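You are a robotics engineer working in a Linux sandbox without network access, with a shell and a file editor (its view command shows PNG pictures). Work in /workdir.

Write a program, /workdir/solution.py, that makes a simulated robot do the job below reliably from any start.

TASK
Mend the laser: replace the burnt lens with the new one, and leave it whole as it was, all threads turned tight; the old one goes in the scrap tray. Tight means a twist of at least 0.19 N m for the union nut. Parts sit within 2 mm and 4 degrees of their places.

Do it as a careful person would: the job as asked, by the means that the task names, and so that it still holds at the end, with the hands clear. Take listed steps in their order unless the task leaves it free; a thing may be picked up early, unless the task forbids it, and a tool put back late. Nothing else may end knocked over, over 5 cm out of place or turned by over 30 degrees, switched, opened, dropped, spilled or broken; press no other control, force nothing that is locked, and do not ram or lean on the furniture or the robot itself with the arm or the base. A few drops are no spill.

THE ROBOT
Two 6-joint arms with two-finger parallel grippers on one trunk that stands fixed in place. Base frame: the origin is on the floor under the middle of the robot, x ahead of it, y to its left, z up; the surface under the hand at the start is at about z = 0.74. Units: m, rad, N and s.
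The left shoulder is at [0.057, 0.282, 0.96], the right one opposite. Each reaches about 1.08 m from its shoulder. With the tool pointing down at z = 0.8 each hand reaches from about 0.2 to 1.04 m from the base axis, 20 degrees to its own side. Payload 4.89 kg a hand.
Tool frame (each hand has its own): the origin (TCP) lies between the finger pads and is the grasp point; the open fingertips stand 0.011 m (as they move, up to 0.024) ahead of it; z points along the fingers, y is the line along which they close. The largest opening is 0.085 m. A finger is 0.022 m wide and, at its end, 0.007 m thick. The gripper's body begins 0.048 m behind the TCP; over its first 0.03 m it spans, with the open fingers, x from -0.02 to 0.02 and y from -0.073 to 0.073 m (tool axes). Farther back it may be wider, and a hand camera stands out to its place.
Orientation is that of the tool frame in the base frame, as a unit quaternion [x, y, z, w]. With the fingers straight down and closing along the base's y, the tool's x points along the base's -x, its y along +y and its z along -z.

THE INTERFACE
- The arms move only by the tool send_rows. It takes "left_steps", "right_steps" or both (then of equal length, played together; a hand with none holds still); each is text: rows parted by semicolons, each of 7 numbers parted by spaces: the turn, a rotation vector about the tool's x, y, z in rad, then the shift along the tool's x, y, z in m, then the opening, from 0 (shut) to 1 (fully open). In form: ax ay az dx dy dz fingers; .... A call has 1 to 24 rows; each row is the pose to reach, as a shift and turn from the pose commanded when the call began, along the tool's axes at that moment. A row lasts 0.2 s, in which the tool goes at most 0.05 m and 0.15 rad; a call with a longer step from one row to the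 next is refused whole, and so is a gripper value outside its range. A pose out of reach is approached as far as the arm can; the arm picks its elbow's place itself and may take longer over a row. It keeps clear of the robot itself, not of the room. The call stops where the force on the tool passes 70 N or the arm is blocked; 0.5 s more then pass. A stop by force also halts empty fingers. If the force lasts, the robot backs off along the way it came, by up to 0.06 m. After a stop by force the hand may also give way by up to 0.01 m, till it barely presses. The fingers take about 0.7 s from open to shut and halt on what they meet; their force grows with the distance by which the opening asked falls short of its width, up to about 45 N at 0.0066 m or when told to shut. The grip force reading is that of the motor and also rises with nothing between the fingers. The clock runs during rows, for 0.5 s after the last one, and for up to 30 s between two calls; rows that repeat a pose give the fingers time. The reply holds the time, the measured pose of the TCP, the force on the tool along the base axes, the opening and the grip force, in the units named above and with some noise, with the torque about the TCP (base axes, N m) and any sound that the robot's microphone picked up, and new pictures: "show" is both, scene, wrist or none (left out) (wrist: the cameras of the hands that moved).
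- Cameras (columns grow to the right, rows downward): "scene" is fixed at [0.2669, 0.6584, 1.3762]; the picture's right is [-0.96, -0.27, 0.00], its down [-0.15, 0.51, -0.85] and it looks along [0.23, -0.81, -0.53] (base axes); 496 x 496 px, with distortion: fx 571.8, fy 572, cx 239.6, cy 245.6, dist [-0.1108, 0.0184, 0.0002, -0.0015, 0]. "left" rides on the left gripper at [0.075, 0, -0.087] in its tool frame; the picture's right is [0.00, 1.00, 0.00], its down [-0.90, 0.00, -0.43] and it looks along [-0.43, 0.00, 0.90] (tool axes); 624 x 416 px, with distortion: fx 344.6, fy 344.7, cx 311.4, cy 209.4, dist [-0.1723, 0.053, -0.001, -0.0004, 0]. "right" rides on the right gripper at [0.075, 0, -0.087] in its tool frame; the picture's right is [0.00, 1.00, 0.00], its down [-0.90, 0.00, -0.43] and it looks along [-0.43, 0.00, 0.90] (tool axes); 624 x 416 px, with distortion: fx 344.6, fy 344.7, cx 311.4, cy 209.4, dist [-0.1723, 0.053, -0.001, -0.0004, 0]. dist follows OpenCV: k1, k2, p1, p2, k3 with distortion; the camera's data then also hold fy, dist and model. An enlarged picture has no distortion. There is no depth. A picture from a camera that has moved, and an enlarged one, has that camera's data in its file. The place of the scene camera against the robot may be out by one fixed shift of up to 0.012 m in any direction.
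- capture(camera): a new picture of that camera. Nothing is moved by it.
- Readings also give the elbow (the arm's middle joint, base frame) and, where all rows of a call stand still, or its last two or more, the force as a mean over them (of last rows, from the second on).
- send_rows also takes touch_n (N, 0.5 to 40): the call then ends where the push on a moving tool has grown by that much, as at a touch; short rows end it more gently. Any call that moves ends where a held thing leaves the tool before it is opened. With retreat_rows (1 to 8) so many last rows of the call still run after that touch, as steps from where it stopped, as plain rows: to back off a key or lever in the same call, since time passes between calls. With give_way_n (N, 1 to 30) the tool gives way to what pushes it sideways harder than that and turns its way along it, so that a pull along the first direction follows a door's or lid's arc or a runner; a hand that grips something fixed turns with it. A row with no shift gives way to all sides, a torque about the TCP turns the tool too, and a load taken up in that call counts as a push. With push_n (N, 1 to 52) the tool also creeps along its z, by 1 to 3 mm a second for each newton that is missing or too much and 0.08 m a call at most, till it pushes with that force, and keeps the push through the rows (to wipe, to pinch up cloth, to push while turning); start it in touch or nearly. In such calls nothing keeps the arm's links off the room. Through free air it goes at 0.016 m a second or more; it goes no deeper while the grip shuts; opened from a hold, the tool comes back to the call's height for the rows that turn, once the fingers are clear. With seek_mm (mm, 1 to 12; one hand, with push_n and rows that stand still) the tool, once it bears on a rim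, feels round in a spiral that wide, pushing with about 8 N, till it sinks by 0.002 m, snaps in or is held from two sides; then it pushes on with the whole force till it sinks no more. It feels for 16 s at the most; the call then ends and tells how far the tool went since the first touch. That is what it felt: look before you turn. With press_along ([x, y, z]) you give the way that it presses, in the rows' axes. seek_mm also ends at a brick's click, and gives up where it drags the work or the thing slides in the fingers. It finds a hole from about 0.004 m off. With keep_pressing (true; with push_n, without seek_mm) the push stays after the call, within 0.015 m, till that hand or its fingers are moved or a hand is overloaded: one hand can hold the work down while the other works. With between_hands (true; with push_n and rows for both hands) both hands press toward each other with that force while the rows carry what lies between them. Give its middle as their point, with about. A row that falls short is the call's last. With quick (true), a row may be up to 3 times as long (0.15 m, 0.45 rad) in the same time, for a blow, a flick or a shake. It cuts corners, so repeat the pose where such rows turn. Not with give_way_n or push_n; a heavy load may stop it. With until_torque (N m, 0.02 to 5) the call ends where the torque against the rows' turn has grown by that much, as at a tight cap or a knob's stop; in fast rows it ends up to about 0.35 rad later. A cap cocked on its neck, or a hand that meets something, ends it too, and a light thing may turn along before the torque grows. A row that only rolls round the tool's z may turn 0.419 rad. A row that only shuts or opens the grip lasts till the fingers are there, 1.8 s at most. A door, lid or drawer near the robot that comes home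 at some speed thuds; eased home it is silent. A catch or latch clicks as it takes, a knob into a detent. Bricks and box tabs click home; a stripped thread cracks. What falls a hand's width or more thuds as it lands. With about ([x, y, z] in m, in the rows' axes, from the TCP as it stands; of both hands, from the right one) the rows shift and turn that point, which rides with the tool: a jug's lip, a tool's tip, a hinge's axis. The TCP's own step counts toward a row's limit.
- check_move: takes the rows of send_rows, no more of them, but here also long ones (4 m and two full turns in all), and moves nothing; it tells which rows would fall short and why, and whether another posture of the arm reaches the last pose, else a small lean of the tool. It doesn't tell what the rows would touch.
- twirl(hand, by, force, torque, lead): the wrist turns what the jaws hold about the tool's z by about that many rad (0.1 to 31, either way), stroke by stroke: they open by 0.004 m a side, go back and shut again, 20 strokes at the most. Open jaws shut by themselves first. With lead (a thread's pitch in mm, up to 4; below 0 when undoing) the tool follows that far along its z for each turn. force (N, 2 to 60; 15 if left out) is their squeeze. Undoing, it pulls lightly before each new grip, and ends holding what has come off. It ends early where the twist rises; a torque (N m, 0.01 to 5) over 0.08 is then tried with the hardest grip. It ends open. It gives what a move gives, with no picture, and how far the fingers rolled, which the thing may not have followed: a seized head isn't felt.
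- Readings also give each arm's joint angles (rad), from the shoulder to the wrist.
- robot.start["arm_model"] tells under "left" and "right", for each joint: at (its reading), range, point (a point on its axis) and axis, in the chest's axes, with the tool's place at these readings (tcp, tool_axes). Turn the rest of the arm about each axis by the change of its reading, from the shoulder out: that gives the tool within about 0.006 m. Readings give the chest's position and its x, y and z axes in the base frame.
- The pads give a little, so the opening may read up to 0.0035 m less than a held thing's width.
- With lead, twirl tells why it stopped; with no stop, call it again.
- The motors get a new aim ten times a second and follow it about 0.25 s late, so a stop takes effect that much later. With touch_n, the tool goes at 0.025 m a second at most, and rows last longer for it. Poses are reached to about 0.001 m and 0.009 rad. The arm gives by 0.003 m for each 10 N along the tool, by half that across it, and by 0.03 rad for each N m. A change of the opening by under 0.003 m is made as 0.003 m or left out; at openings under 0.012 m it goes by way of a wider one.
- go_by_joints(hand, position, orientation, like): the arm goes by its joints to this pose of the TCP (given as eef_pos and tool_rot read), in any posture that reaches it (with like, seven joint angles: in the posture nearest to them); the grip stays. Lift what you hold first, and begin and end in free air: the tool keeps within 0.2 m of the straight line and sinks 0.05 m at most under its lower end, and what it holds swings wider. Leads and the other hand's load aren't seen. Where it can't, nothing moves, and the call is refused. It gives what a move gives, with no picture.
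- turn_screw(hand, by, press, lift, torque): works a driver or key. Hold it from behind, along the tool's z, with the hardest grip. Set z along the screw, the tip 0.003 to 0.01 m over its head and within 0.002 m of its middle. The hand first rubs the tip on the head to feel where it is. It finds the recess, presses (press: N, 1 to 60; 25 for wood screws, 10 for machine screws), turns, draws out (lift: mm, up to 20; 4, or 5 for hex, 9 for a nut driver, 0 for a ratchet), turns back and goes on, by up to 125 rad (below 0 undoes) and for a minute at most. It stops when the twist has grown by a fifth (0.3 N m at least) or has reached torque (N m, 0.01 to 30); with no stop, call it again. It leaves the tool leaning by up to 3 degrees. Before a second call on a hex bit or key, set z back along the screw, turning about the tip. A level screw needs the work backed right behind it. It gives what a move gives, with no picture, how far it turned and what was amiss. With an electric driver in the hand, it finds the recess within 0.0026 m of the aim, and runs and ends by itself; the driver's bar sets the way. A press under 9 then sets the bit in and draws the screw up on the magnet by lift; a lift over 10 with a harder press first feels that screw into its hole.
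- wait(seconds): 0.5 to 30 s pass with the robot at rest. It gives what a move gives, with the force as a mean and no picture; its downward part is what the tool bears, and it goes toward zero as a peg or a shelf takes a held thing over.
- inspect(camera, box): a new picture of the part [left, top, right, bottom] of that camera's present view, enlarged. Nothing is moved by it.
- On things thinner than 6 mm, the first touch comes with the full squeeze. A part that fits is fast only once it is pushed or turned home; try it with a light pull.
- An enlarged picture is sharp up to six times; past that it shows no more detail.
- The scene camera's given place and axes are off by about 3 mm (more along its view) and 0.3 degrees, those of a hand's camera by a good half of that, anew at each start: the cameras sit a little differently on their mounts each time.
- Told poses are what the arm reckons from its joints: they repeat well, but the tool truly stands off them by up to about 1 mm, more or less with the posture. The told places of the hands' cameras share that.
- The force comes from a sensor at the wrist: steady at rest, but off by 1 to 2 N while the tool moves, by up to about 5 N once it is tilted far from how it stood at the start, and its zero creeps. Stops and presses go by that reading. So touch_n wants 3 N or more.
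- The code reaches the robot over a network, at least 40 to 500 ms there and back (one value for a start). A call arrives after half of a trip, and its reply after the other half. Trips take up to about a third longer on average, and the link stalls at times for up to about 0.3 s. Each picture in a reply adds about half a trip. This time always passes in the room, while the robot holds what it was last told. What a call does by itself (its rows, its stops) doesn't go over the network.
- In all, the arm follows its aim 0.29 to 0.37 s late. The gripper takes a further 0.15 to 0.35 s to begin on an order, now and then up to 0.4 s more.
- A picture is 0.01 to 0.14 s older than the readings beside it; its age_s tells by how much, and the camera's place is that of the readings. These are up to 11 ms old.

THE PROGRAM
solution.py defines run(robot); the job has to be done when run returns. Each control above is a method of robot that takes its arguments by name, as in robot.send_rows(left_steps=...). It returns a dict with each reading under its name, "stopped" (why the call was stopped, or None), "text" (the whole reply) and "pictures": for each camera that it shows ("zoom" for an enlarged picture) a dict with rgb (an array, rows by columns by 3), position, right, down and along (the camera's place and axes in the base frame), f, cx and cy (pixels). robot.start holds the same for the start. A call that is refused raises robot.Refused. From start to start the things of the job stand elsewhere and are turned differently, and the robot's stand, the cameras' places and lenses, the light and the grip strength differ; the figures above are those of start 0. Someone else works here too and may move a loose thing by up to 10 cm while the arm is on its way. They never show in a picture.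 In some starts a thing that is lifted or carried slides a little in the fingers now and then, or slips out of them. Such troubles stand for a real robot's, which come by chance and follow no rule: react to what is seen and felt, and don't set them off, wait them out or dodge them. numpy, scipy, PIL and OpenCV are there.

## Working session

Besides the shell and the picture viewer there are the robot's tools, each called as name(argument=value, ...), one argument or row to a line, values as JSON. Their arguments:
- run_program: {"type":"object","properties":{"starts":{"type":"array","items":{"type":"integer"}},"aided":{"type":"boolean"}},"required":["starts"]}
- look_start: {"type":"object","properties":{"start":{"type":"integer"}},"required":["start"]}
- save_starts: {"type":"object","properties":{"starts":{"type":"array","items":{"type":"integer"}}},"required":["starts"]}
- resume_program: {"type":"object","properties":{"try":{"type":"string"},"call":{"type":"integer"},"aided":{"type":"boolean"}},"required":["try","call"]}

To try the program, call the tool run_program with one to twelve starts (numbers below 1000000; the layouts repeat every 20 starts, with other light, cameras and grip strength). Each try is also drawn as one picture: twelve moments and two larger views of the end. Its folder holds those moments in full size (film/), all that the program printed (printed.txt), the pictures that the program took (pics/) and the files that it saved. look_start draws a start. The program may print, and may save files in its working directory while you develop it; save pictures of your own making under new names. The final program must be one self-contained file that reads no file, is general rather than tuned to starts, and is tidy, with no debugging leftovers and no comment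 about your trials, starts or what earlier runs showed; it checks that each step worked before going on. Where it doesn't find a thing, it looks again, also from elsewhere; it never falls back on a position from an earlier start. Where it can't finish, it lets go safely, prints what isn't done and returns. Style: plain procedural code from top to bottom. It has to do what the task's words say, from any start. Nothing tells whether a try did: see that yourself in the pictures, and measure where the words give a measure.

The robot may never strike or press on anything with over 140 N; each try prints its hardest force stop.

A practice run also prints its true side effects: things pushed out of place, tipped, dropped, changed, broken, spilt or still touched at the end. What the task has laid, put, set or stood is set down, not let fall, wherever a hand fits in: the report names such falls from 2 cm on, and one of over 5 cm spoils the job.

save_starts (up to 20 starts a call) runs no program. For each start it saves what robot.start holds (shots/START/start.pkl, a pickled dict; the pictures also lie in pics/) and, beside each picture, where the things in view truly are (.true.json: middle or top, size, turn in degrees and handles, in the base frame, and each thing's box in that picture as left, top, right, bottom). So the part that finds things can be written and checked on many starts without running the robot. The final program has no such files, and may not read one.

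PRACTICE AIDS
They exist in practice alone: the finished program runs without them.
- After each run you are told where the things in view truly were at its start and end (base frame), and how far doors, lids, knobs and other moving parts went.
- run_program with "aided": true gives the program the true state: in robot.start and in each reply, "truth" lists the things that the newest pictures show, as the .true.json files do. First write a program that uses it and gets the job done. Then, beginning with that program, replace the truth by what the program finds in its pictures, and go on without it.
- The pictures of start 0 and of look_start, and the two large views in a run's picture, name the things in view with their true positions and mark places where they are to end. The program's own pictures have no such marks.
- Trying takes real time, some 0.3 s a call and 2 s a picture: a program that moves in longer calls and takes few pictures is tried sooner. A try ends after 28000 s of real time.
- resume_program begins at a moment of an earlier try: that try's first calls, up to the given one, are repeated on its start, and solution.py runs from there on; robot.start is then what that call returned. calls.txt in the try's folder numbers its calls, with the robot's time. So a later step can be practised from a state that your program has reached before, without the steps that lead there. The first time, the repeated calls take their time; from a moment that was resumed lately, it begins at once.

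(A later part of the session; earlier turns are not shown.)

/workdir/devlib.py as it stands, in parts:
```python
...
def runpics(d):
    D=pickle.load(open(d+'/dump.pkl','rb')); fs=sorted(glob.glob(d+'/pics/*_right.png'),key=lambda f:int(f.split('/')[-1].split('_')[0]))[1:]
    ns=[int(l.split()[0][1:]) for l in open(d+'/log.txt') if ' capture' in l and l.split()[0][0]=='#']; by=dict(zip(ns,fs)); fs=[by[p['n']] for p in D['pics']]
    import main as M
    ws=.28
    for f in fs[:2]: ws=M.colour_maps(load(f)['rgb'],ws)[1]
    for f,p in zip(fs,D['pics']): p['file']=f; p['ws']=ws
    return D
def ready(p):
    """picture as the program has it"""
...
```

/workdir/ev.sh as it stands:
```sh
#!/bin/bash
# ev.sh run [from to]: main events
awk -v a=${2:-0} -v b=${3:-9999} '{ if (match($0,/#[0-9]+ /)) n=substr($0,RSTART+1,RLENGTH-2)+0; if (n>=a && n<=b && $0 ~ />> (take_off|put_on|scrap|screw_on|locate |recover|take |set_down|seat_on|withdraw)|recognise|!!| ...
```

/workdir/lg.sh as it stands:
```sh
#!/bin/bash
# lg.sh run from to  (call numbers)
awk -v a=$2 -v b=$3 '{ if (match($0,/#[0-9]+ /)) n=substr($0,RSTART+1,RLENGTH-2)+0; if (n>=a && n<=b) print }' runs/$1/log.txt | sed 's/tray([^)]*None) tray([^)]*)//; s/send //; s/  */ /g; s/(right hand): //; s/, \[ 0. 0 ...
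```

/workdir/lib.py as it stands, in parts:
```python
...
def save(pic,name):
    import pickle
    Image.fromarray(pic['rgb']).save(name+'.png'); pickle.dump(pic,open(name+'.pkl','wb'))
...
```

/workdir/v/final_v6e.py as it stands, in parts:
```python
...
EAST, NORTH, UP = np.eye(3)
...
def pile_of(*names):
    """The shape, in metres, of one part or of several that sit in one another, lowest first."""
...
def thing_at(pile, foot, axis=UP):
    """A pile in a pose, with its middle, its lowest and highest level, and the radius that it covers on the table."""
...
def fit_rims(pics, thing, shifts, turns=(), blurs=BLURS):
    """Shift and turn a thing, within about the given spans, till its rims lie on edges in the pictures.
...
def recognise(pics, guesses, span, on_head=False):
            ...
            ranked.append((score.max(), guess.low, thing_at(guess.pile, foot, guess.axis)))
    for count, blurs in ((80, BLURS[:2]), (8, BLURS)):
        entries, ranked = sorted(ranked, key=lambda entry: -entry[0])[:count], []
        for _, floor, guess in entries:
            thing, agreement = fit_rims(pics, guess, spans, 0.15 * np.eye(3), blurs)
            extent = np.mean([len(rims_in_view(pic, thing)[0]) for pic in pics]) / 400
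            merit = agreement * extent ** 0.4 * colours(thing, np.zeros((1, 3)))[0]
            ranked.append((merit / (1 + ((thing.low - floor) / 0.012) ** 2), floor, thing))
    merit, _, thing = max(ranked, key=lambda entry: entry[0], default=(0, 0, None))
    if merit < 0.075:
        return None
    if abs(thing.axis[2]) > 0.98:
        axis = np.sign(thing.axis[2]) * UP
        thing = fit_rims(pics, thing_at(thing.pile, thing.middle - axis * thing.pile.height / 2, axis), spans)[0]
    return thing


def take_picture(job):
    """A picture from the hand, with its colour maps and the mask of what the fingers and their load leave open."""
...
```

```bash
cd /workdir; cat > t34.py <<'E'
import glob,re,numpy as np
rows=[];al=[]
for d in sorted(glob.glob('runs/0[234]*_start*')):
    if int(d[5:8])<24: continue
    try: txt=open(d+'/log.txt').read()
    except: continue
    tb=re.search(r'table (0\.\d+)',txt)
    if not tb: continue
    tb=float(tb.group(1))*1000
    zs=[(m.group(1),float(m.group(2))) for m in re.finditer(r'>> take +<(\S+) foot \[ *\S+ +\S+ +([\d.]+) *\] tilt 0 ',txt) if float(m.group(2))<760]
    rows+=[(d[5:],n,z-tb) for n,z in zs]
    al.append((d[5:],len(re.findall('!! lift',txt)),round(tb-740,1)))
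for n in ('new','nut','seal+powder+inner+outer'):
    z=np.array([r[2] for r in rows if r[1]==n]); print(n,len(z),np.round(np.percentile(z,[0,5,25,50,75,95,100]),1))
z=np.array([r[2] for r in rows]); print([ (r[0],r[1],round(r[2],1)) for r in rows if r[2]>2.5][:40])
print('table err',np.percentile([a[2] for a in al],[0,5,50,95,100])); print([a[:2] for a in al if a[1]])
E
python t34.py; ./lg.sh 042_start119 473 480 210;  ./lg.sh 042_start119 500 504 210; ./lg.sh 042_start119 524 528 210
```

```text
new 49 [-3.5 -2.5 -1.3 -0.9 -0.5  0.   0.4]
nut 79 [-1.3 -0.8 -0.5 -0.2  0.   0.4  0.5]
seal+powder+inner+outer 33 [-0.5 -0.4  0.   0.3  0.5  0.7  0.9]
[('034_start15002', 'burnt', 2.8), ('035_start16002', 'burnt', 3.1), ('035_start16002', 'burnt', 2.8), ('035_start16002', 'burnt', 2.9), ('035_start16003', 'burnt', 3.9), ('035_start16003', 'burnt', 3.6), ('035_start16003', 'burnt', 4.0), ('035_start16003', 'burnt', 2.9), ('035_start16003', 'burnt', 4.2), ('035_start16007', 'burnt', 3.4), ('035_start16007', 'burnt', 4.0), ('035_start16011', 'burnt', 3.5), ('035_start16011', 'burnt', 4.0), ('035_start16011', 'burnt', 3.7), ('035_start16011', 'burnt', 4.4), ('035_start16011', 'burnt', 3.5), ('036_start16003', 'burnt', 3.5), ('036_start16003', 'burnt', 3.7), ('036_start16003', 'burnt', 4.2), ('036_start16003', 'burnt', 3.4), ('036_start16003', 'burnt', 4.0), ('036_start16003', 'burnt', 3.3), ('036_start16007', 'burnt', 4.1), ('036_start16007', 'burnt', 3.2), ('036_start16007', 'burnt', 4.5), ('036_start16007', 'burnt', 3.7), ('036_start16007', 'burnt', 3.9), ('036_start16007', 'burnt', 3.1), ('036_start16007', 'burnt', 3.7), ('036_start16007', 'burnt', 4.1), ('036_start16011', 'burnt', 3.7), ('036_start16011', 'burnt', 3.7), ('037_start16022', 'burnt', 3.3), ('037_start16022', 'burnt',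 3.6), ('037_start16027', 'burnt', 2.6), ('037_start16027', 'burnt', 2.5), ('037_start16031', 'burnt', 3.1), ('037_start16031', 'burnt', 3.2), ('037_start16031', 'burnt', 3.3), ('037_start16034', 'burnt', 4.3)]
table err [-1.7  -0.44  0.    0.52  1.  ]
[('024_start7002', 1), ('034_start15002', 1), ('042_start119', 3)]
 #473 t770.9 n2 p [651.9 99. 860.3] F [-0.5, 0.8, 0.9] Tz 0.02 w 0.0619 g 0.2 
 #474 t772.1 n2 p [651.7 99.9 930.2] F [-0.2, 1.3, 0.1] Tz -0.01 w 0.0624 g 0.2 
 #475 t774.8 n10 p [651.5 92.3 929.3] F [0.6, 1.6, -0.3] Tz 0.02 w 0.0624 g 0.0 
 #476 t776.2 n3 p [650.9 92.6 816.8] F [0.2, 0.6, -0.2] Tz 0.01 w 0.0619 g 0.1 
 << fit_rims (<inner+outer foot [648.7 84.6 766.5] tilt 121 hd 69>, 0.105)
 #478 t777.4 n1 p [652. 93. 812.9] F [0.1, 1.6, 0.8] Tz 0.02 w 0.0619 g 0.0 
 #479 t779.0 {'touch_n': 5} n8 p [651.8 93.2 798. ] F [-0.2, 0.6, 0.2] Tz 0.0 w 0.0624 g 0.0 stopped in row 6 TOUCH
 !! reach_for Slipped 
 !! take Slipped 
 >> recover 
 #480 t780.4 n2 p [651.7 93.3 798.3] F [-0.1, 1.0, 0.5] Tz 0.0 w 0.0659 g 0.1 
 #500 t814.5 n3 p [658.8 111.8 816.4] F [-0.8, 0.6, 0.0] Tz 0.06 w 0.0619 g 0.1 
 << fit_rims (<inner+outer foot [648.3 84.3 766. ] tilt 122 hd 69>, 0.140)
 #502 t815.7 n1 p [658.4 111.1 812.4] F [-0.4, 0.5, 0.7] Tz 0.04 w 0.0619 g 0.0 
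 #503 t816.9 {'touch_n': 5} n9 p [658.2 109.7 809. ] F [-0.7, 0.7, 0.3] Tz 0.05 w 0.0624 g 0.0 stopped in row 3 TOUCH
 !! reach_for Slipped 
 !! take Slipped 
 >> recover 
 #504 t818.2 n2 p [658.3 109.9 809.3] F [-0.8, 0.7, -0.2] Tz 0.04 w 0.0664 g 0.1 
 #524 t853.1 n3 p [643.7 71.1 817.7] F [1.8, 1.6, 1.1] Tz 0.05 w 0.0624 g 0.1 
 << fit_rims (<inner+outer foot [648.5 84.9 767. ] tilt 122 hd 69>, 0.224)
 #526 t854.3 n1 p [644.2 73.8 813. ] F [1.6, 1.4, 0.7] Tz 0.07 w 0.0624 g 0.0 
 #527 t856.8 {'touch_n': 5} n9 p [649.1 85.4 780.2] F [1.3, 0.8, 1.0] Tz 0.04 w 0.0624 g 0.0 stopped in row 9 TOUCH
 !! reach_for Slipped 
 !! take Slipped 
 >> recover 
 #528 t858.1 n2 p [649.1 85.3 780.4] F [1.5, 0.6, 1.1] Tz 0.06 w 0.0664 g 0.1 
```

```bash
cd /workdir && cat > t35.py <<'E'
import sys,glob,re,numpy as np,devlib as L,main as M
from multiprocessing import Pool
FULL={'new':'new lens','burnt':'burnt lens','seal':'seal ring','powder':'powder ring','inner':'inner cone','outer':'outer cone','nut':'nut'}
def one(d):
    out=[]
    try: D=L.runpics(d)
    except Exception as e: return out
    txt=open(d+'/log.txt').read(); tb=D['job']['table']
    for m in re.finditer(r'recognise n\d+ <(\S+) foot \[ *(\S+) +(\S+) +([\d.]+) *\] tilt 0 hd \S+> merit \S+ pic(\d+)',txt):
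        names=tuple(FULL[n] for n in m.group(1).split('+')); k=int(m.group(5))
        if k<6: continue
        foot=np.array([float(m.group(i)) for i in (2,3,4)])/1000; pile=M.pile_of(*names)
        t=D['pics'][k-1]['full'].get({'nut':'union nut'}.get(names[-1],names[-1]))
        if not t: continue
        c=np.array(t['centre'][:2])
        if np.linalg.norm(c-foot[:2])>.01: continue
        floor=tb+(pile.seat if foot[2]>.78 else 0)
        if foot[2]>floor-0.001: continue
        pics=[L.ready(p) for p in D['pics'][k-2:k]]
        th=M.fit_rims(pics,M.thing_at(pile,np.array([*foot[:2],floor])),np.diag([.004,.004,.003])[:2])[0]
        out.append((d[5:],m.group(1),foot[2]>.78,(foot[2]-floor)*1e3,np.linalg.norm(foot[:2]-c)*1e3,np.linalg.norm(th.foot[:2]-c)*1e3))
    return out
if __name__=='__main__':
    ds=sorted(glob.glob('runs/039_*')+glob.glob('runs/042_*')+glob.glob('runs/038_*')+glob.glob('runs/030_*')+glob.glob('runs/025_*'))
    R=sum(Pool(6).map(one,ds),[])
    for head in (False,True):
        for lo,hi in ((-9,-2),(-2,0)):
            a=np.array([r[3:] for r in R if r[2]==head and lo<r[3]<=hi])
            if len(a): print('head',head,(lo,hi),len(a),'free',a[:,1].mean().round(2),a[:,1].max().round(2),'refit',a[:,2].mean().round(2),a[:,2].max().round(2))
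    for r in sorted(R,key=lambda r:r[3])[:14]: print(r[:3],np.round(r[3:],1))
E
OMP_NUM_THREADS=1 python t35.py
```

```text
head False (-9, -2) 19 free 0.85 1.49 refit 0.86 1.52
head False (-2, 0) 30 free 0.67 1.72 refit 0.7 1.68
head True (-9, -2) 3 free 0.85 0.95 refit 0.91 0.99
head True (-2, 0) 7 free 0.68 1.22 refit 0.67 0.93
('042_start119', 'new', np.False_) [-3.8  0.9  0.5]
('042_start119', 'powder', np.False_) [-3.6  0.6  0.8]
('042_start119', 'new', np.False_) [-3.5  0.8  0.3]
('042_start119', 'powder', np.False_) [-3.5  0.6  1.1]
('042_start119', 'powder', np.True_) [-3.4  0.7  0.9]
('042_start121', 'new', np.False_) [-3.4  0.7  0.8]
('042_start119', 'seal', np.False_) [-3.3  0.9  0.7]
('042_start119', 'powder', np.False_) [-3.   0.6  0.7]
('042_start121', 'new', np.False_) [-2.7  0.6  0.7]
('025_start8005', 'new', np.False_) [-2.6  0.   0.5]
('038_start15024', 'new', np.False_) [-2.5  1.5  1.4]
('025_start8005', 'new', np.False_) [-2.3  0.3  0.3]
('038_start15024', 'new', np.False_) [-2.3  1.4  1.2]
('039_start204', 'new', np.False_) [-2.2  0.3  0.5]
```

```bash
cd /workdir && python - <<'E'
s=open('main.py').read()
a="""    merit, _, thing = max(ranked, key=lambda entry: entry[0], default=(0, 0, None))
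"""
b="""    merit, floor, thing = max(ranked, key=lambda entry: entry[0], default=(0, 0, None))
"""
assert s.count(a)==1; s=s.replace(a,b)
a="""thing.middle - axis * thing.pile.height / 2, axis), spans)[0]
    return thing
"""
b="""thing.middle - axis * thing.pile.height / 2, axis), spans)[0]
        # Depth is what the pictures tell least surely, and nothing stands lower than what it rests on.
        thing = thing_at(thing.pile, thing.foot + max(floor - thing.low, 0) * UP, axis)
    return thing
"""
assert s.count(a)==1; s=s.replace(a,b)
open('main.py','w').write(s)
E
diff main.py v/final_v6e.py; find runs -name '*zoom*.png' | head -20; cat drop.py | head -40
```

```text
317c317
<     merit, floor, thing = max(ranked, key=lambda entry: entry[0], default=(0, 0, None))
---
>     merit, _, thing = max(ranked, key=lambda entry: entry[0], default=(0, 0, None))
323,324d322
<         # Depth is what the pictures tell least surely, and nothing stands lower than what it rests on.
<         thing = thing_at(thing.pile, thing.foot + max(floor - thing.low, 0) * UP, axis)
runs/005_start9/pics/079_zoom.png
runs/006_start9/pics/122_zoom.png
runs/006_start9/pics/120_zoom.png
runs/002_start0/pics/011_zoom.png
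runs/002_start0/pics/004_zoom.png
runs/002_start0/pics/008_zoom.png
runs/002_start0/pics/005_zoom.png
runs/002_start0/pics/012_zoom.png
runs/002_start0/pics/007_zoom.png
runs/002_start0/pics/010_zoom.png
runs/002_start0/pics/013_zoom.png
runs/002_start0/pics/003_zoom.png
runs/002_start0/pics/015_zoom.png
"""development only: lets go of a carried part once, to practise the recovery. start = 1000*(phase+1) + anything"""
import sys,os,numpy as np
sys.path.insert(0,'/workdir')
import dev
PH=[('nut',0),('seal ring',0),('burnt lens',0),('new lens',1),('seal ring',1),('nut',1)]
def patch(spy):
    M=dev.M; start=int(os.getcwd().split('start')[-1].split('_')[0]); rng=np.random.default_rng(start)
    if 7000<=start<10000: return topple(spy,start,rng)
    if not 1000<=start<7000: return
    name,late=PH[start//1000-1]; st=dict(late=0,done=False,k=int(rng.integers(0,2))+(1 if late else 0))
    po=M.put_on
    def put_on(job,names): st['late']=1; return po(job,names)
    M.put_on=put_on
    orig=spy.__getattr__('send_rows')
    def send_rows(**kw):
        job=dev.S.get('job')
        if job and job.held and not st['done'] and job.held.pile.names[0]==name and st['late']==late and 'touch_n' not in kw:
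            rows=[r.split() for r in kw['right_steps'].split(';')]
            if np.linalg.norm(np.array(rows[-1][3:6],float))>0.012:
                st['k']-=1
                if st['k']<0:
                    st['done']=True; j=int(rng.integers(0,len(rows))); rows=rows[:j+2]; rows+=[list(rows[-1]) for _ in range(9)]
                    for i in range(j,j+5): rows[i][6]='%.4f'%min((job.width+0.005)/0.085,1)
                    dev.log('INJECT',name,late,'row',j); kw['right_steps']=';'.join(' '.join(r) for r in rows[:24])
                    r=orig(**kw); r['stopped']='injected'; return r
        return orig(**kw)
    spy.send_rows=send_rows
def topple(spy,start,rng):
    M=dev.M; name=['nut','seal ring','new lens'][start//1000-7]; st={}
    def wrap(fn):
        def w(job,*a):
            if job.held.pile.names[0]!=name or st: return fn(job,*a)
            st['done']=1; lean=(rng.choice([-1,1]) if name=='seal ring' else -1)*{'nut':1.1,'seal ring':.7,'new lens':1.15}[name]
            M.travel(job,[*job.aim[:2],max(job.aim[2],job.table+.12)],job.yaw)
            place,yaw=M.parking_pose(job,lean) or M.parking_pose(job,lean*.75); h={'nut':.015,'seal ring':rng.uniform(.01,.05),'new lens':rng.uniform(.06,.12)}[name]
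            M.travel(job,M.position_for(job,place+h*M.UP,yaw,lean),yaw,lean); dev.log('INJECT topple',name,h)
            job.held=None; M.set_fingers(job,job.width+.006); M.set_fingers(job,.085); raise M.Slipped
        return w
    M.park=wrap(M.park); M.seat_on_head=wrap(M.seat_on_head)
def run(robot): dev.run(robot,patch)
```

```bash
cd /workdir && python - <<'E'
from PIL import Image
import glob
fs=sorted(glob.glob('runs/002_start0/pics/*_zoom.png'))
print([(f[-12:],Image.open(f).size) for f in fs])
W=420
im=Image.new('RGB',(W*4,W*3))
for i,f in enumerate(fs[:12]):
    t=Image.open(f).convert('RGB'); t.thumbnail((W,W)); im.paste(t,(i%4*W,i//4*W))
im.save('sheet.png')
E
```

```text
[('003_zoom.png', (624, 414)), ('004_zoom.png', (624, 414)), ('005_zoom.png', (624, 414)), ('007_zoom.png', (624, 414)), ('008_zoom.png', (624, 414)), ('010_zoom.png', (624, 414)), ('011_zoom.png', (624, 414)), ('012_zoom.png', (624, 414)), ('013_zoom.png', (624, 414)), ('015_zoom.png', (496, 496))]
```

View /workdir/sheet.png

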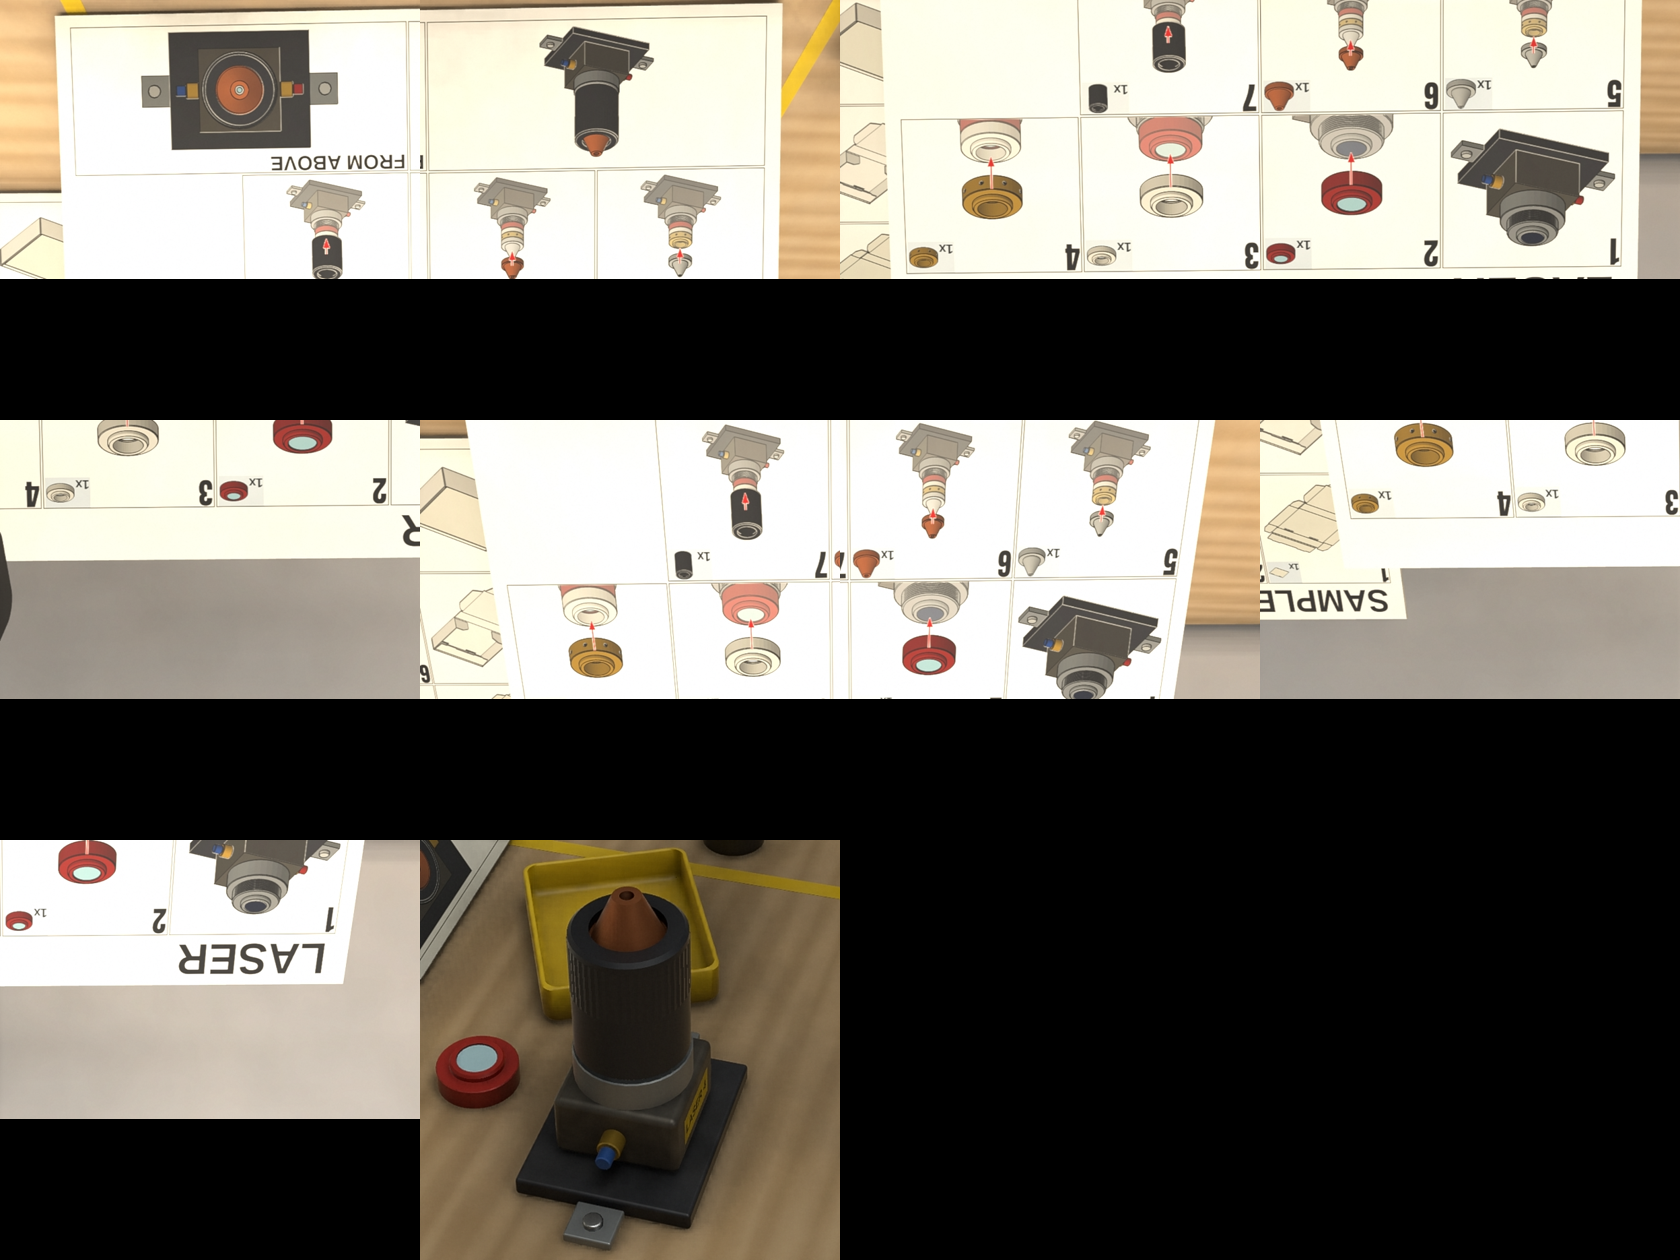

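```bash
cd /workdir && cp main.py v/main_v6f.py && printf "import sys\nsys.path.insert(0,'/workdir')\nfrom drop import run\n" > solution.py
```

```text
(no output)
```

run_program(
  starts=[119,121,2119,4121],
  aided=true,
)

```text
start 119: the program ran to its end; ended at 549 s after 323 calls; force stops 0; side effects: none; picture: runs/043_start119/film.png
truly, at the start (base frame, m): new lens middle [0.389, 0.074, 0.748], turned 103.0 degrees; outer cone middle [0.48, 0.065, 0.876], turned -90.0 degrees; union nut middle [0.48, 0.065, 0.839], turned -90.0 degrees; scrap tray top [0.549, -0.075, 0.744], turned 65.0 degrees; black sample mount middle [0.5, -0.2, 0.75], turned -90.0 degrees; scrap tray middle [0.549, -0.075, 0.752], turned -115.0 degrees; sample box left back ear middle [0.549, -0.289, 0.741], turned to 0.0 degrees (shut 90.0, open 0.0); green sample mount middle [0.39, -0.2, 0.75], turned -90.0 degrees; sample box left side middle [0.453, -0.289, 0.741], turned to 0.0 degrees (shut 90.0, open 0.0); sample box left lid wing middle [0.643, -0.298, 0.741], turned to 0.0 degrees (shut 90.0, open 0.0); head leaflet middle [0.758, 0.046, 0.873], turned -86.0 degrees; sample box left front ear middle [0.356, -0.289, 0.741], turned to 0.0 degrees (shut 90.0, open 0.0); sample box back wall middle [0.55, -0.4, 0.741], turned to -0.0 degrees (shut 90.0, open 0.0); sample box middle [0.453, -0.4, 0.741], turned -90.0 degrees; blue tray middle [0.555, 0.408, 0.757], turned -90.0 degrees; nozzle tip middle [0.405, 0.312, 0.756], turned 90.0 degrees
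truly, at the end (base frame, m): new lens middle [0.48, 0.065, 0.823], turned 103.0 degrees; inner cone middle [0.48, 0.064, 0.867], turned -56.0 degrees; outer cone middle [0.48, 0.064, 0.876], turned -56.0 degrees; union nut middle [0.48, 0.065, 0.839], turned 87.0 degrees; burnt lens middle [0.548, -0.079, 0.752], turned -12.0 degrees; scrap tray top [0.549, -0.075, 0.744], turned 65.0 degrees; scrap tray middle [0.549, -0.075, 0.752], turned -115.0 degrees; head leaflet middle [0.758, 0.046, 0.873], turned -86.0 degrees; nozzle tip middle [0.405, 0.312, 0.756], turned 90.0 degrees; black sample mount middle [0.5, -0.2, 0.75], turned -90.0 degrees; nozzle tip middle [0.355, 0.312, 0.756], turned 90.0 degrees; green sample mount middle [0.39, -0.2, 0.75], turned -90.0 degrees; nozzle tip middle [0.305, 0.312, 0.756], turned 90.0 degrees; nozzle tip middle [0.405, 0.362, 0.756], turned 90.0 degrees; nozzle tip middle [0.355, 0.362, 0.756], turned 90.0 degrees; blue tray middle [0.555, 0.408, 0.757], turned -90.0 degrees
truly, parts that move: sample box left back ear turns from 90 (shut) to 0 (open) degrees: 0 at the start, 0 to 0 on the way, 0 at the end; sample box left side turns from 90 (shut) to 0 (open) degrees: 0 at the start, 0 to 0 on the way, 0 at the end; sample box left lid wing turns from 90 (shut) to 0 (open) degrees: 0 at the start, 0 to 0 on the way, 0 at the end; sample box left front ear turns from 90 (shut) to 0 (open) degrees: 0 at the start, 0 to 0 on the way, 0 at the end; sample box back wall turns from 90 (shut) to 0 (open) degrees: -0 at the start, -0 to -0 on the way, -0 at the end; sample box lid turns from 90 (shut) to 0 (open) degrees: 0 at the start, 0 to 0 on the way, 0 at the end; sample box lid flap turns from 90 (shut) to 0 (open) degrees: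 0 at the start, 0 to 0 on the way, 0 at the end
The nut is on its seat and tight at 0.45 N m.
The laser is mended.

start 121: the program ran to its end; ended at 579 s after 304 calls; force stops 0; side effects: none; picture: runs/043_start121/film.png
truly, at the start (base frame, m): new lens middle [0.489, 0.155, 0.748], turned 68.0 degrees; outer cone middle [0.53, 0.015, 0.876], turned -90.0 degrees; union nut middle [0.53, 0.015, 0.839], turned -90.0 degrees; scrap tray top [0.599, -0.12, 0.744], turned 104.0 degrees; black sample mount middle [0.55, -0.25, 0.75], turned -90.0 degrees; sample box left back ear middle [0.599, -0.339, 0.741], turned to 0.0 degrees (shut 90.0, open 0.0); sample box left lid wing middle [0.693, -0.348, 0.741], turned to 0.0 degrees (shut 90.0, open 0.0); blue tray middle [0.605, 0.358, 0.757], turned -90.0 degrees; nozzle tip middle [0.455, 0.312, 0.756], turned 90.0 degrees; nozzle tip middle [0.455, 0.262, 0.756], turned 90.0 degrees; sample box left side middle [0.503, -0.339, 0.741], turned to 0.0 degrees (shut 90.0, open 0.0); scrap tray middle [0.599, -0.12, 0.752], turned -76.0 degrees; sample box lid middle [0.691, -0.45, 0.741], turned to 0.0 degrees (shut 90.0, open 0.0); sample box back wall middle [0.6, -0.45, 0.741], turned to -0.0 degrees (shut 90.0, open 0.0); nozzle tip middle [0.405, 0.312, 0.756], turned 90.0 degrees; nozzle tip middle [0.405, 0.262, 0.756], turned 90.0 degrees
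truly, at the end (base frame, m): new lens middle [0.53, 0.015, 0.823], turned 68.0 degrees; inner cone middle [0.531, 0.015, 0.867], turned -90.0 degrees; outer cone middle [0.531, 0.015, 0.876], turned -90.0 degrees; union nut middle [0.53, 0.015, 0.839], turned 82.0 degrees; burnt lens middle [0.597, -0.121, 0.752], turned -116.0 degrees; scrap tray top [0.599, -0.12, 0.744], turned 104.0 degrees; scrap tray middle [0.599, -0.12, 0.752], turned -76.0 degrees; head leaflet middle [0.815, 0.005, 0.873], turned -100.0 degrees; nozzle tip middle [0.455, 0.262, 0.756], turned 90.0 degrees; black sample mount middle [0.55, -0.25, 0.75], turned -90.0 degrees; nozzle tip middle [0.405, 0.262, 0.756], turned 90.0 degrees; green sample mount middle [0.44, -0.25, 0.75], turned -90.0 degrees; nozzle tip middle [0.455, 0.312, 0.756], turned 90.0 degrees; nozzle tip middle [0.405, 0.312, 0.756], turned 90.0 degrees; nozzle tip middle [0.355, 0.262, 0.756], turned 90.0 degrees; nozzle tip middle [0.355, 0.312, 0.756], turned 90.0 degrees
truly, parts that move: sample box left back ear turns from 90 (shut) to 0 (open) degrees: 0 at the start, 0 to 0 on the way, 0 at the end; sample box left lid wing turns from 90 (shut) to 0 (open) degrees: 0 at the start, 0 to 0 on the way, 0 at the end; sample box left side turns from 90 (shut) to 0 (open) degrees: 0 at the start, 0 to 0 on the way, 0 at the end; sample box lid turns from 90 (shut) to 0 (open) degrees: 0 at the start, 0 to 0 on the way, 0 at the end; sample box back wall turns from 90 (shut) to 0 (open) degrees: -0 at the start, -0 to -0 on the way, -0 at the end; sample box lid flap turns from 90 (shut) to 0 (open) degrees: 0 at the start, 0 to 0 on the way, 0 at the end; sample box left front ear turns from 90 (shut) to 0 (open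) degrees: 0 at the start, 0 to 0 on the way, 0 at the end
The nut is on its seat and tight at 0.46 N m.
The laser is mended.

start 2119: the program ran to its end; ended at 1721 s after 895 calls; force stops 0; side effects: none; picture: runs/043_start2119/film.png
truly, at the start (base frame, m): new lens middle [0.389, 0.074, 0.748], turned 103.0 degrees; outer cone middle [0.48, 0.065, 0.876], turned -90.0 degrees; union nut middle [0.48, 0.065, 0.839], turned -90.0 degrees; scrap tray top [0.549, -0.075, 0.744], turned 65.0 degrees; black sample mount middle [0.5, -0.2, 0.75], turned -90.0 degrees; blue tray middle [0.555, 0.408, 0.757], turned -90.0 degrees; sample box left back ear middle [0.549, -0.289, 0.741], turned to 0.0 degrees (shut 90.0, open 0.0); green sample mount middle [0.39, -0.2, 0.75], turned -90.0 degrees; scrap tray middle [0.549, -0.075, 0.752], turned -115.0 degrees; sample box left side middle [0.453, -0.289, 0.741], turned to 0.0 degrees (shut 90.0, open 0.0); nozzle tip middle [0.405, 0.312, 0.756], turned 90.0 degrees; nozzle tip middle [0.405, 0.362, 0.756], turned 90.0 degrees; sample box left lid wing middle [0.643, -0.298, 0.741], turned to 0.0 degrees (shut 90.0, open 0.0); sample box left front ear middle [0.356, -0.289, 0.741], turned to 0.0 degrees (shut 90.0, open 0.0); sample box back wall middle [0.55, -0.4, 0.741], turned to -0.0 degrees (shut 90.0, open 0.0); nozzle tip middle [0.355, 0.312, 0.756], turned 90.0 degrees
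truly, at the end (base frame, m): new lens middle [0.556, 0.082, 0.748], turned -166.0 degrees; seal ring middle [0.441, 0.204, 0.747], turned 127.0 degrees; powder ring middle [0.511, 0.12, 0.758], turned -10.0 degrees; inner cone middle [0.555, 0.142, 0.759], turned -17.0 degrees; outer cone middle [0.561, 0.147, 0.755], turned -46.0 degrees; union nut middle [0.605, 0.097, 0.775], turned 81.0 degrees; burnt lens middle [0.548, -0.079, 0.752], turned -94.0 degrees; scrap tray top [0.549, -0.075, 0.744], turned 65.0 degrees; nozzle tip middle [0.405, 0.312, 0.756], turned 90.0 degrees; nozzle tip middle [0.355, 0.312, 0.756], turned 90.0 degrees; nozzle tip middle [0.405, 0.362, 0.756], turned 90.0 degrees; nozzle tip middle [0.305, 0.312, 0.756], turned 90.0 degrees; nozzle tip middle [0.355, 0.362, 0.756], turned 90.0 degrees; nozzle tip middle [0.305, 0.362, 0.756], turned 90.0 degrees; blue tray middle [0.555, 0.408, 0.757], turned -90.0 degrees; head leaflet middle [0.759, 0.046, 0.873], turned -87.0 degrees
truly, parts that move: sample box left back ear turns from 90 (shut) to 0 (open) degrees: 0 at the start, 0 to 0 on the way, 0 at the end; sample box left side turns from 90 (shut) to 0 (open) degrees: 0 at the start, 0 to 0 on the way, 0 at the end; sample box left lid wing turns from 90 (shut) to 0 (open) degrees: 0 at the start, 0 to 0 on the way, 0 at the end; sample box left front ear turns from 90 (shut) to 0 (open) degrees: 0 at the start, 0 to 0 on the way, 0 at the end; sample box back wall turns from 90 (shut) to 0 (open) degrees: -0 at the start, -0 to -0 on the way, -0 at the end; sample box lid turns from 90 (shut) to 0 (open) degrees: 0 at the start, 0 to 0 on the way, 0 at the end; sample box lid flap turns from 90 (shut) to 0 (open) degrees: 0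 at the start, 0 to 0 on the way, 0 at the end; sample box front wall turns from 90 (shut) to 0 (open) degrees: -0 at the start, -0 to -0 on the way, -0 at the end
Stopped: the seal ring could not be seated. Not done: put the rings and cones back; put the nut back; tighten the nut.

start 4121: the program ran to its end; ended at 608 s after 331 calls; force stops 0; side effects: none; picture: runs/043_start4121/film.png
truly, at the start (base frame, m): new lens middle [0.489, 0.155, 0.748], turned 68.0 degrees; outer cone middle [0.53, 0.015, 0.876], turned -90.0 degrees; union nut middle [0.53, 0.015, 0.839], turned -90.0 degrees; scrap tray top [0.599, -0.12, 0.744], turned 104.0 degrees; black sample mount middle [0.55, -0.25, 0.75], turned -90.0 degrees; sample box left back ear middle [0.599, -0.339, 0.741], turned to 0.0 degrees (shut 90.0, open 0.0); sample box left side middle [0.503, -0.339, 0.741], turned to 0.0 degrees (shut 90.0, open 0.0); blue tray middle [0.605, 0.358, 0.757], turned -90.0 degrees; green sample mount middle [0.44, -0.25, 0.75], turned -90.0 degrees; scrap tray middle [0.599, -0.12, 0.752], turned -76.0 degrees; sample box left lid wing middle [0.693, -0.348, 0.741], turned to 0.0 degrees (shut 90.0, open 0.0); nozzle tip middle [0.455, 0.262, 0.756], turned 90.0 degrees; nozzle tip middle [0.455, 0.312, 0.756], turned 90.0 degrees; sample box back wall middle [0.6, -0.45, 0.741], turned to -0.0 degrees (shut 90.0, open 0.0); sample box left front ear middle [0.406, -0.339, 0.741], turned to 0.0 degrees (shut 90.0, open 0.0); sample box middle [0.503, -0.45, 0.741], turned -90.0 degrees
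truly, at the end (base frame, m): new lens middle [0.53, 0.015, 0.823], turned 68.0 degrees; inner cone middle [0.53, 0.016, 0.867], turned -90.0 degrees; outer cone middle [0.53, 0.016, 0.876], turned -90.0 degrees; union nut middle [0.53, 0.015, 0.839], turned 87.0 degrees; burnt lens middle [0.598, -0.119, 0.752], turned -118.0 degrees; scrap tray top [0.599, -0.12, 0.744], turned 104.0 degrees; scrap tray middle [0.599, -0.12, 0.752], turned -76.0 degrees; head leaflet middle [0.815, 0.005, 0.873], turned -100.0 degrees; nozzle tip middle [0.455, 0.262, 0.756], turned 90.0 degrees; black sample mount middle [0.55, -0.25, 0.75], turned -90.0 degrees; nozzle tip middle [0.405, 0.262, 0.756], turned 90.0 degrees; green sample mount middle [0.44, -0.25, 0.75], turned -90.0 degrees; nozzle tip middle [0.355, 0.262, 0.756], turned 90.0 degrees; nozzle tip middle [0.455, 0.312, 0.756], turned 90.0 degrees; nozzle tip middle [0.405, 0.312, 0.756], turned 90.0 degrees; nozzle tip middle [0.355, 0.312, 0.756], turned 90.0 degrees
truly, parts that move: sample box left back ear turns from 90 (shut) to 0 (open) degrees: 0 at the start, 0 to 0 on the way, 0 at the end; sample box left side turns from 90 (shut) to 0 (open) degrees: 0 at the start, 0 to 0 on the way, 0 at the end; sample box left lid wing turns from 90 (shut) to 0 (open) degrees: 0 at the start, 0 to 0 on the way, 0 at the end; sample box back wall turns from 90 (shut) to 0 (open) degrees: -0 at the start, -0 to -0 on the way, -0 at the end; sample box left front ear turns from 90 (shut) to 0 (open) degrees: 0 at the start, 0 to 0 on the way, 0 at the end; sample box lid turns from 90 (shut) to 0 (open) degrees: 0 at the start, 0 to 0 on the way, 0 at the end; sample box lid flap turns from 90 (shut) to 0 (open)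 degrees: 0 at the start, 0 to 0 on the way, 0 at the end
The nut is on its seat and tight at 0.45 N m.
The laser is mended.
```

```bash
cd /workdir && cp v/final_v6e.py solution.py && for s in 119 121 2119 4121; do echo "== $s: $(grep -h '!!\|INJECT' runs/043_start$s/log.txt | sed 's/  */ /g' | tr '\n' ';' | cut -c1-400)"; grep -h -A12 '>> lift' runs/043_start$s/log.txt | grep look_at_load | sed 's/  */ /g; s/<< look_at_load//; s/cpu.*//' | tr '\n' ';' | cut -c1-500; echo; done
```

```text
== 119: 
  True foot [ 0.7 -0. 58.3] tilt 0.2 ;  True foot [ 0.1 -0. 24.8] tilt 0.9 ;  True foot [-0.2 -0. 24.2] tilt -0.4 ;  True foot [ 0.3 -0. 24.7] tilt 0.2 ;  True foot [ 0. -0. 25.1] tilt 0.6 ;  True foot [-0.1 -0. 58.4] tilt 0.6 ;

== 121: 
  True foot [ 0.5 -0. 58.4] tilt -0.2 ;  True foot [-0.1 -0. 24.3] tilt 0.2 ;  True foot [ 0.7 -0. 24.6] tilt 0.0 ;  True foot [-0.6 -0. 24.5] tilt 0.1 ;  True foot [ 0.2 0. 24.5] tilt -0.0 ;  True foot [-0.4 0. 58.4] tilt -0.0 ;

== 2119:  INJECT seal ring 0 row 0; !! set_down Slipped ; !! park Slipped ; !! reach_for Slipped ; !! take Slipped ; !! reach_for Slipped ; !! take Slipped ; !! reach_for Slipped ; !! take Slipped ; !! reach_for Slipped ; !! take Slipped ; !! reach_for Slipped ; !! take Slipped ; !! reach_for Slipped ; !! take Slipped ; !! reach_for Slipped ; !! take Slipped ; !! reach_for Slipped ; !! take Slipped ; !! re
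  True foot [ 0.4 0. 58.4] tilt -0.1 ;  True foot [-0.8 -0. 24.2] tilt 0.1 ;  True foot [-0.5 -0. 25.2] tilt -0.5 ;  True foot [-0.3 -0. 24.5] tilt 0.1 ;  True foot [-0.6 0. 26.2] tilt 0.1 ;

== 4121:  INJECT new lens 1 row 0; !! seat_on_head Slipped ;
  True foot [-0.2 0. 58.3] tilt 0.1 ;  True foot [ 0.1 0. 24.3] tilt -0.1 ;  True foot [ 0.4 0. 24.9] tilt 0.1 ;  True foot [ 0.6 0. 25.1] tilt 0.1 ;  True foot [-0.8 0. 25.2] tilt -0.3 ;  True foot [-0.7 -0. 24.4] tilt -0.2 ;  True foot [-0.2 0. 58.7] tilt -0.3 ;
```

```bash
cd /workdir; grep -n -A3 INJECT runs/043_start2119/log.txt | cut -c1-260 | sed 's/  */ /g'; ./ev.sh 043_start2119 100 480 | grep -v '>> recover\|!! take\|>> locate\|>> take ' | cut -c1-130 | head -70; grep -n 'TRUTH.*new(' runs/043_start2119/log.txt | sed 's/  */ /g' | cut -c1-200 | tail -8
```

```text
176: INJECT seal ring 0 row 0
177- #102 t203.2 send n11 p [501.3 106. 867.1] F [-0.5, -0.4, -0.2] Tz 0.02 w 0.0 g 20.5 
178- TRUTH seal(543, 62, 737, 169) powder(539, 114, 744, 147) inner(559, 136, 724, 121) cone(564, 142, 724, 121) nut(594, 99, 740, 0) burnt(481, 65, 815, 0)
179- !! set_down Slipped 
101 >> set_down [545.7 188.2 739.9] -0.158 0.002
101 INJECT seal ring 0 row 0
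102 !! set_down Slipped 
102 !! park Slipped 
112 << recognise n4 None merit 0.000 pic20
112 >> scrap (burnt lens)
117 << recognise n1 <burnt foot [480.4 64.7 815.3] tilt 0 hd 0> merit 0.178 pic22
117 << choose_grip (0.000, 0.000, 0.044)
128 >> set_down [547.7 -78.8 743.9] -0.000 0.000
148 << recognise n18 <burnt foot [547.5 -79.6 744. ] tilt 0 hd 0> merit 0.179 pic28
148 >> put_on (new lens)
156 << recognise n18 <new foot [389.2 73.9 740. ] tilt 0 hd 0> merit 0.194 pic30
156 << choose_grip (0.301, 0.000, 0.044)
166 >> seat_on_head 
172 << seat_on_head True
180 << recognise n1 <new foot [480. 64.3 814.9] tilt 0 hd 0> merit 0.199 pic35
180 >> put_on (seal ring, powder ring, inner cone, outer cone)
190 << recognise n285 <seal+powder foot [540.7 118. 749.4] tilt 19 hd -105> merit 0.116 pic38
190 << choose_grip (1.311, 0.000, 0.044)
197 !! reach_for Slipped 
207 << recognise n4 None merit 0.000 pic42
214 << recognise n285 <inner+outer foot [541.6 132.4 768.1] tilt 120 hd 35> merit 0.178 pic44
223 << recognise n54 <powder foot [511.3 119.5 764.4] tilt 180 hd -180> merit 0.156 pic47
232 << recognise n18 None merit 0.000 pic50
240 << recognise n18 None merit 0.000 pic52
243  w 0.0848 g 0.1 right hand out of reach, approached as far as the arm can: row 2 (row 2: joint 3 at its end (1 is at the shoul
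248 << recognise n18 <seal foot [660.3 216.3 763.8] tilt 105 hd -177> merit 0.153 pic54
248 << choose_grip (0.056, 0.000, 0.044)
255 !! reach_for Slipped 
258  w 0.0699 g 0.0 right hand out of reach, approached as far as the arm can: row 8 (row 8: joint 3 at its end (1 is at the shoul
265 << recognise n4 None merit 0.000 pic58
272 << recognise n285 None merit 0.000 pic60
273  w 0.0853 g 0.1 right hand out of reach, approached as far as the arm can: row 5 (row 5: joint 3 at its end (1 is at the shoul
281 << recognise n285 <powder foot [510.3 119.3 765.8] tilt 180 hd -180> merit 0.153 pic63
288 << recognise n117 <inner+outer foot [541.6 131.9 768.8] tilt 120 hd 36> merit 0.185 pic65
298 << recognise n18 None merit 0.000 pic68
306 << recognise n18 None merit 0.000 pic70
309  w 0.0853 g 0.1 right hand out of reach, approached as far as the arm can: row 2 (row 2: joint 3 at its end (1 is at the shoul
314 << recognise n18 <seal foot [662.8 207.8 762.4] tilt 104 hd -177> merit 0.163 pic72
314 << choose_grip (0.060, 0.375, 0.044)
319 !! reach_for Slipped 
329 << recognise n4 None merit 0.000 pic76
336 << recognise n285 None merit 0.000 pic78
337  w 0.0853 g 0.1 right hand out of reach, approached as far as the arm can: row 6 (row 6: joint 3 at its end (1 is at the shoul
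345 << recognise n285 <seal+powder foot [512.5 115.5 745.2] tilt 16 hd 115> merit 0.125 pic81
345 << choose_grip (-1.129, 0.375, 0.044)
349 !! reach_for Slipped 
359 << recognise n4 None merit 0.000 pic85
365 << recognise n285 <seal+powder foot [509.6 118.5 744.4] tilt 0 hd 0> merit 0.094 pic87
365 << choose_grip (-0.000, -0.375, 0.044)
371 !! reach_for Slipped 
381 << recognise n4 None merit 0.000 pic91
387 << recognise n285 <powder foot [510.7 119.7 764.7] tilt 180 hd -180> merit 0.154 pic93
396 << recognise n117 <inner+outer foot [541.6 132. 768.4] tilt 121 hd 36> merit 0.191 pic96
406 << recognise n18 None merit 0.000 pic99
414 << recognise n18 None merit 0.000 pic101
417  w 0.0853 g 0.1 right hand out of reach, approached as far as the arm can: row 2 (row 2: joint 3 at its end (1 is at the shoul
422 << recognise n18 <seal foot [662.4 218.4 761.6] tilt 104 hd -176> merit 0.158 pic103
422 << choose_grip (0.064, 0.750, 0.044)
424  w 0.0621 g 0.1 right hand out of reach, approached as far as the arm can: row 5 (row 5: joint 3 at its end (1 is at the shoul
427 !! reach_for Slipped 
437 << recognise n4 None merit 0.000 pic107
444 << recognise n285 None merit 0.000 pic109
445  w 0.0853 g 0.1 right hand out of reach, approached as far as the arm can: row 5 (row 5: joint 3 at its end (1 is at the shoul
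453 << recognise n285 <powder foot [510.7 119.5 765.3] tilt 180 hd -180> merit 0.153 pic112
460 << recognise n117 <inner+outer foot [541.7 132.1 768.4] tilt 121 hd 36> merit 0.188 pic114
470 << recognise n18 None merit 0.000 pic117
478 << recognise n18 None merit 0.000 pic119
331: TRUTH new(480, 65, 815, 0)
1036: TRUTH new(501, 74, 800, 25)
1038: TRUTH new(502, 72, 805, 18)
1041: TRUTH new(503, 71, 808, 14)
1043: TRUTH new(507, 73, 791, 38)
1048: TRUTH new(503, 73, 794, 34)
1051: TRUTH new(556, 81, 740, 180) seal(546, 35, 737, 170)
1238: TRUTH new(556, 82, 740, 180) nut(605, 97, 740, 0)
```

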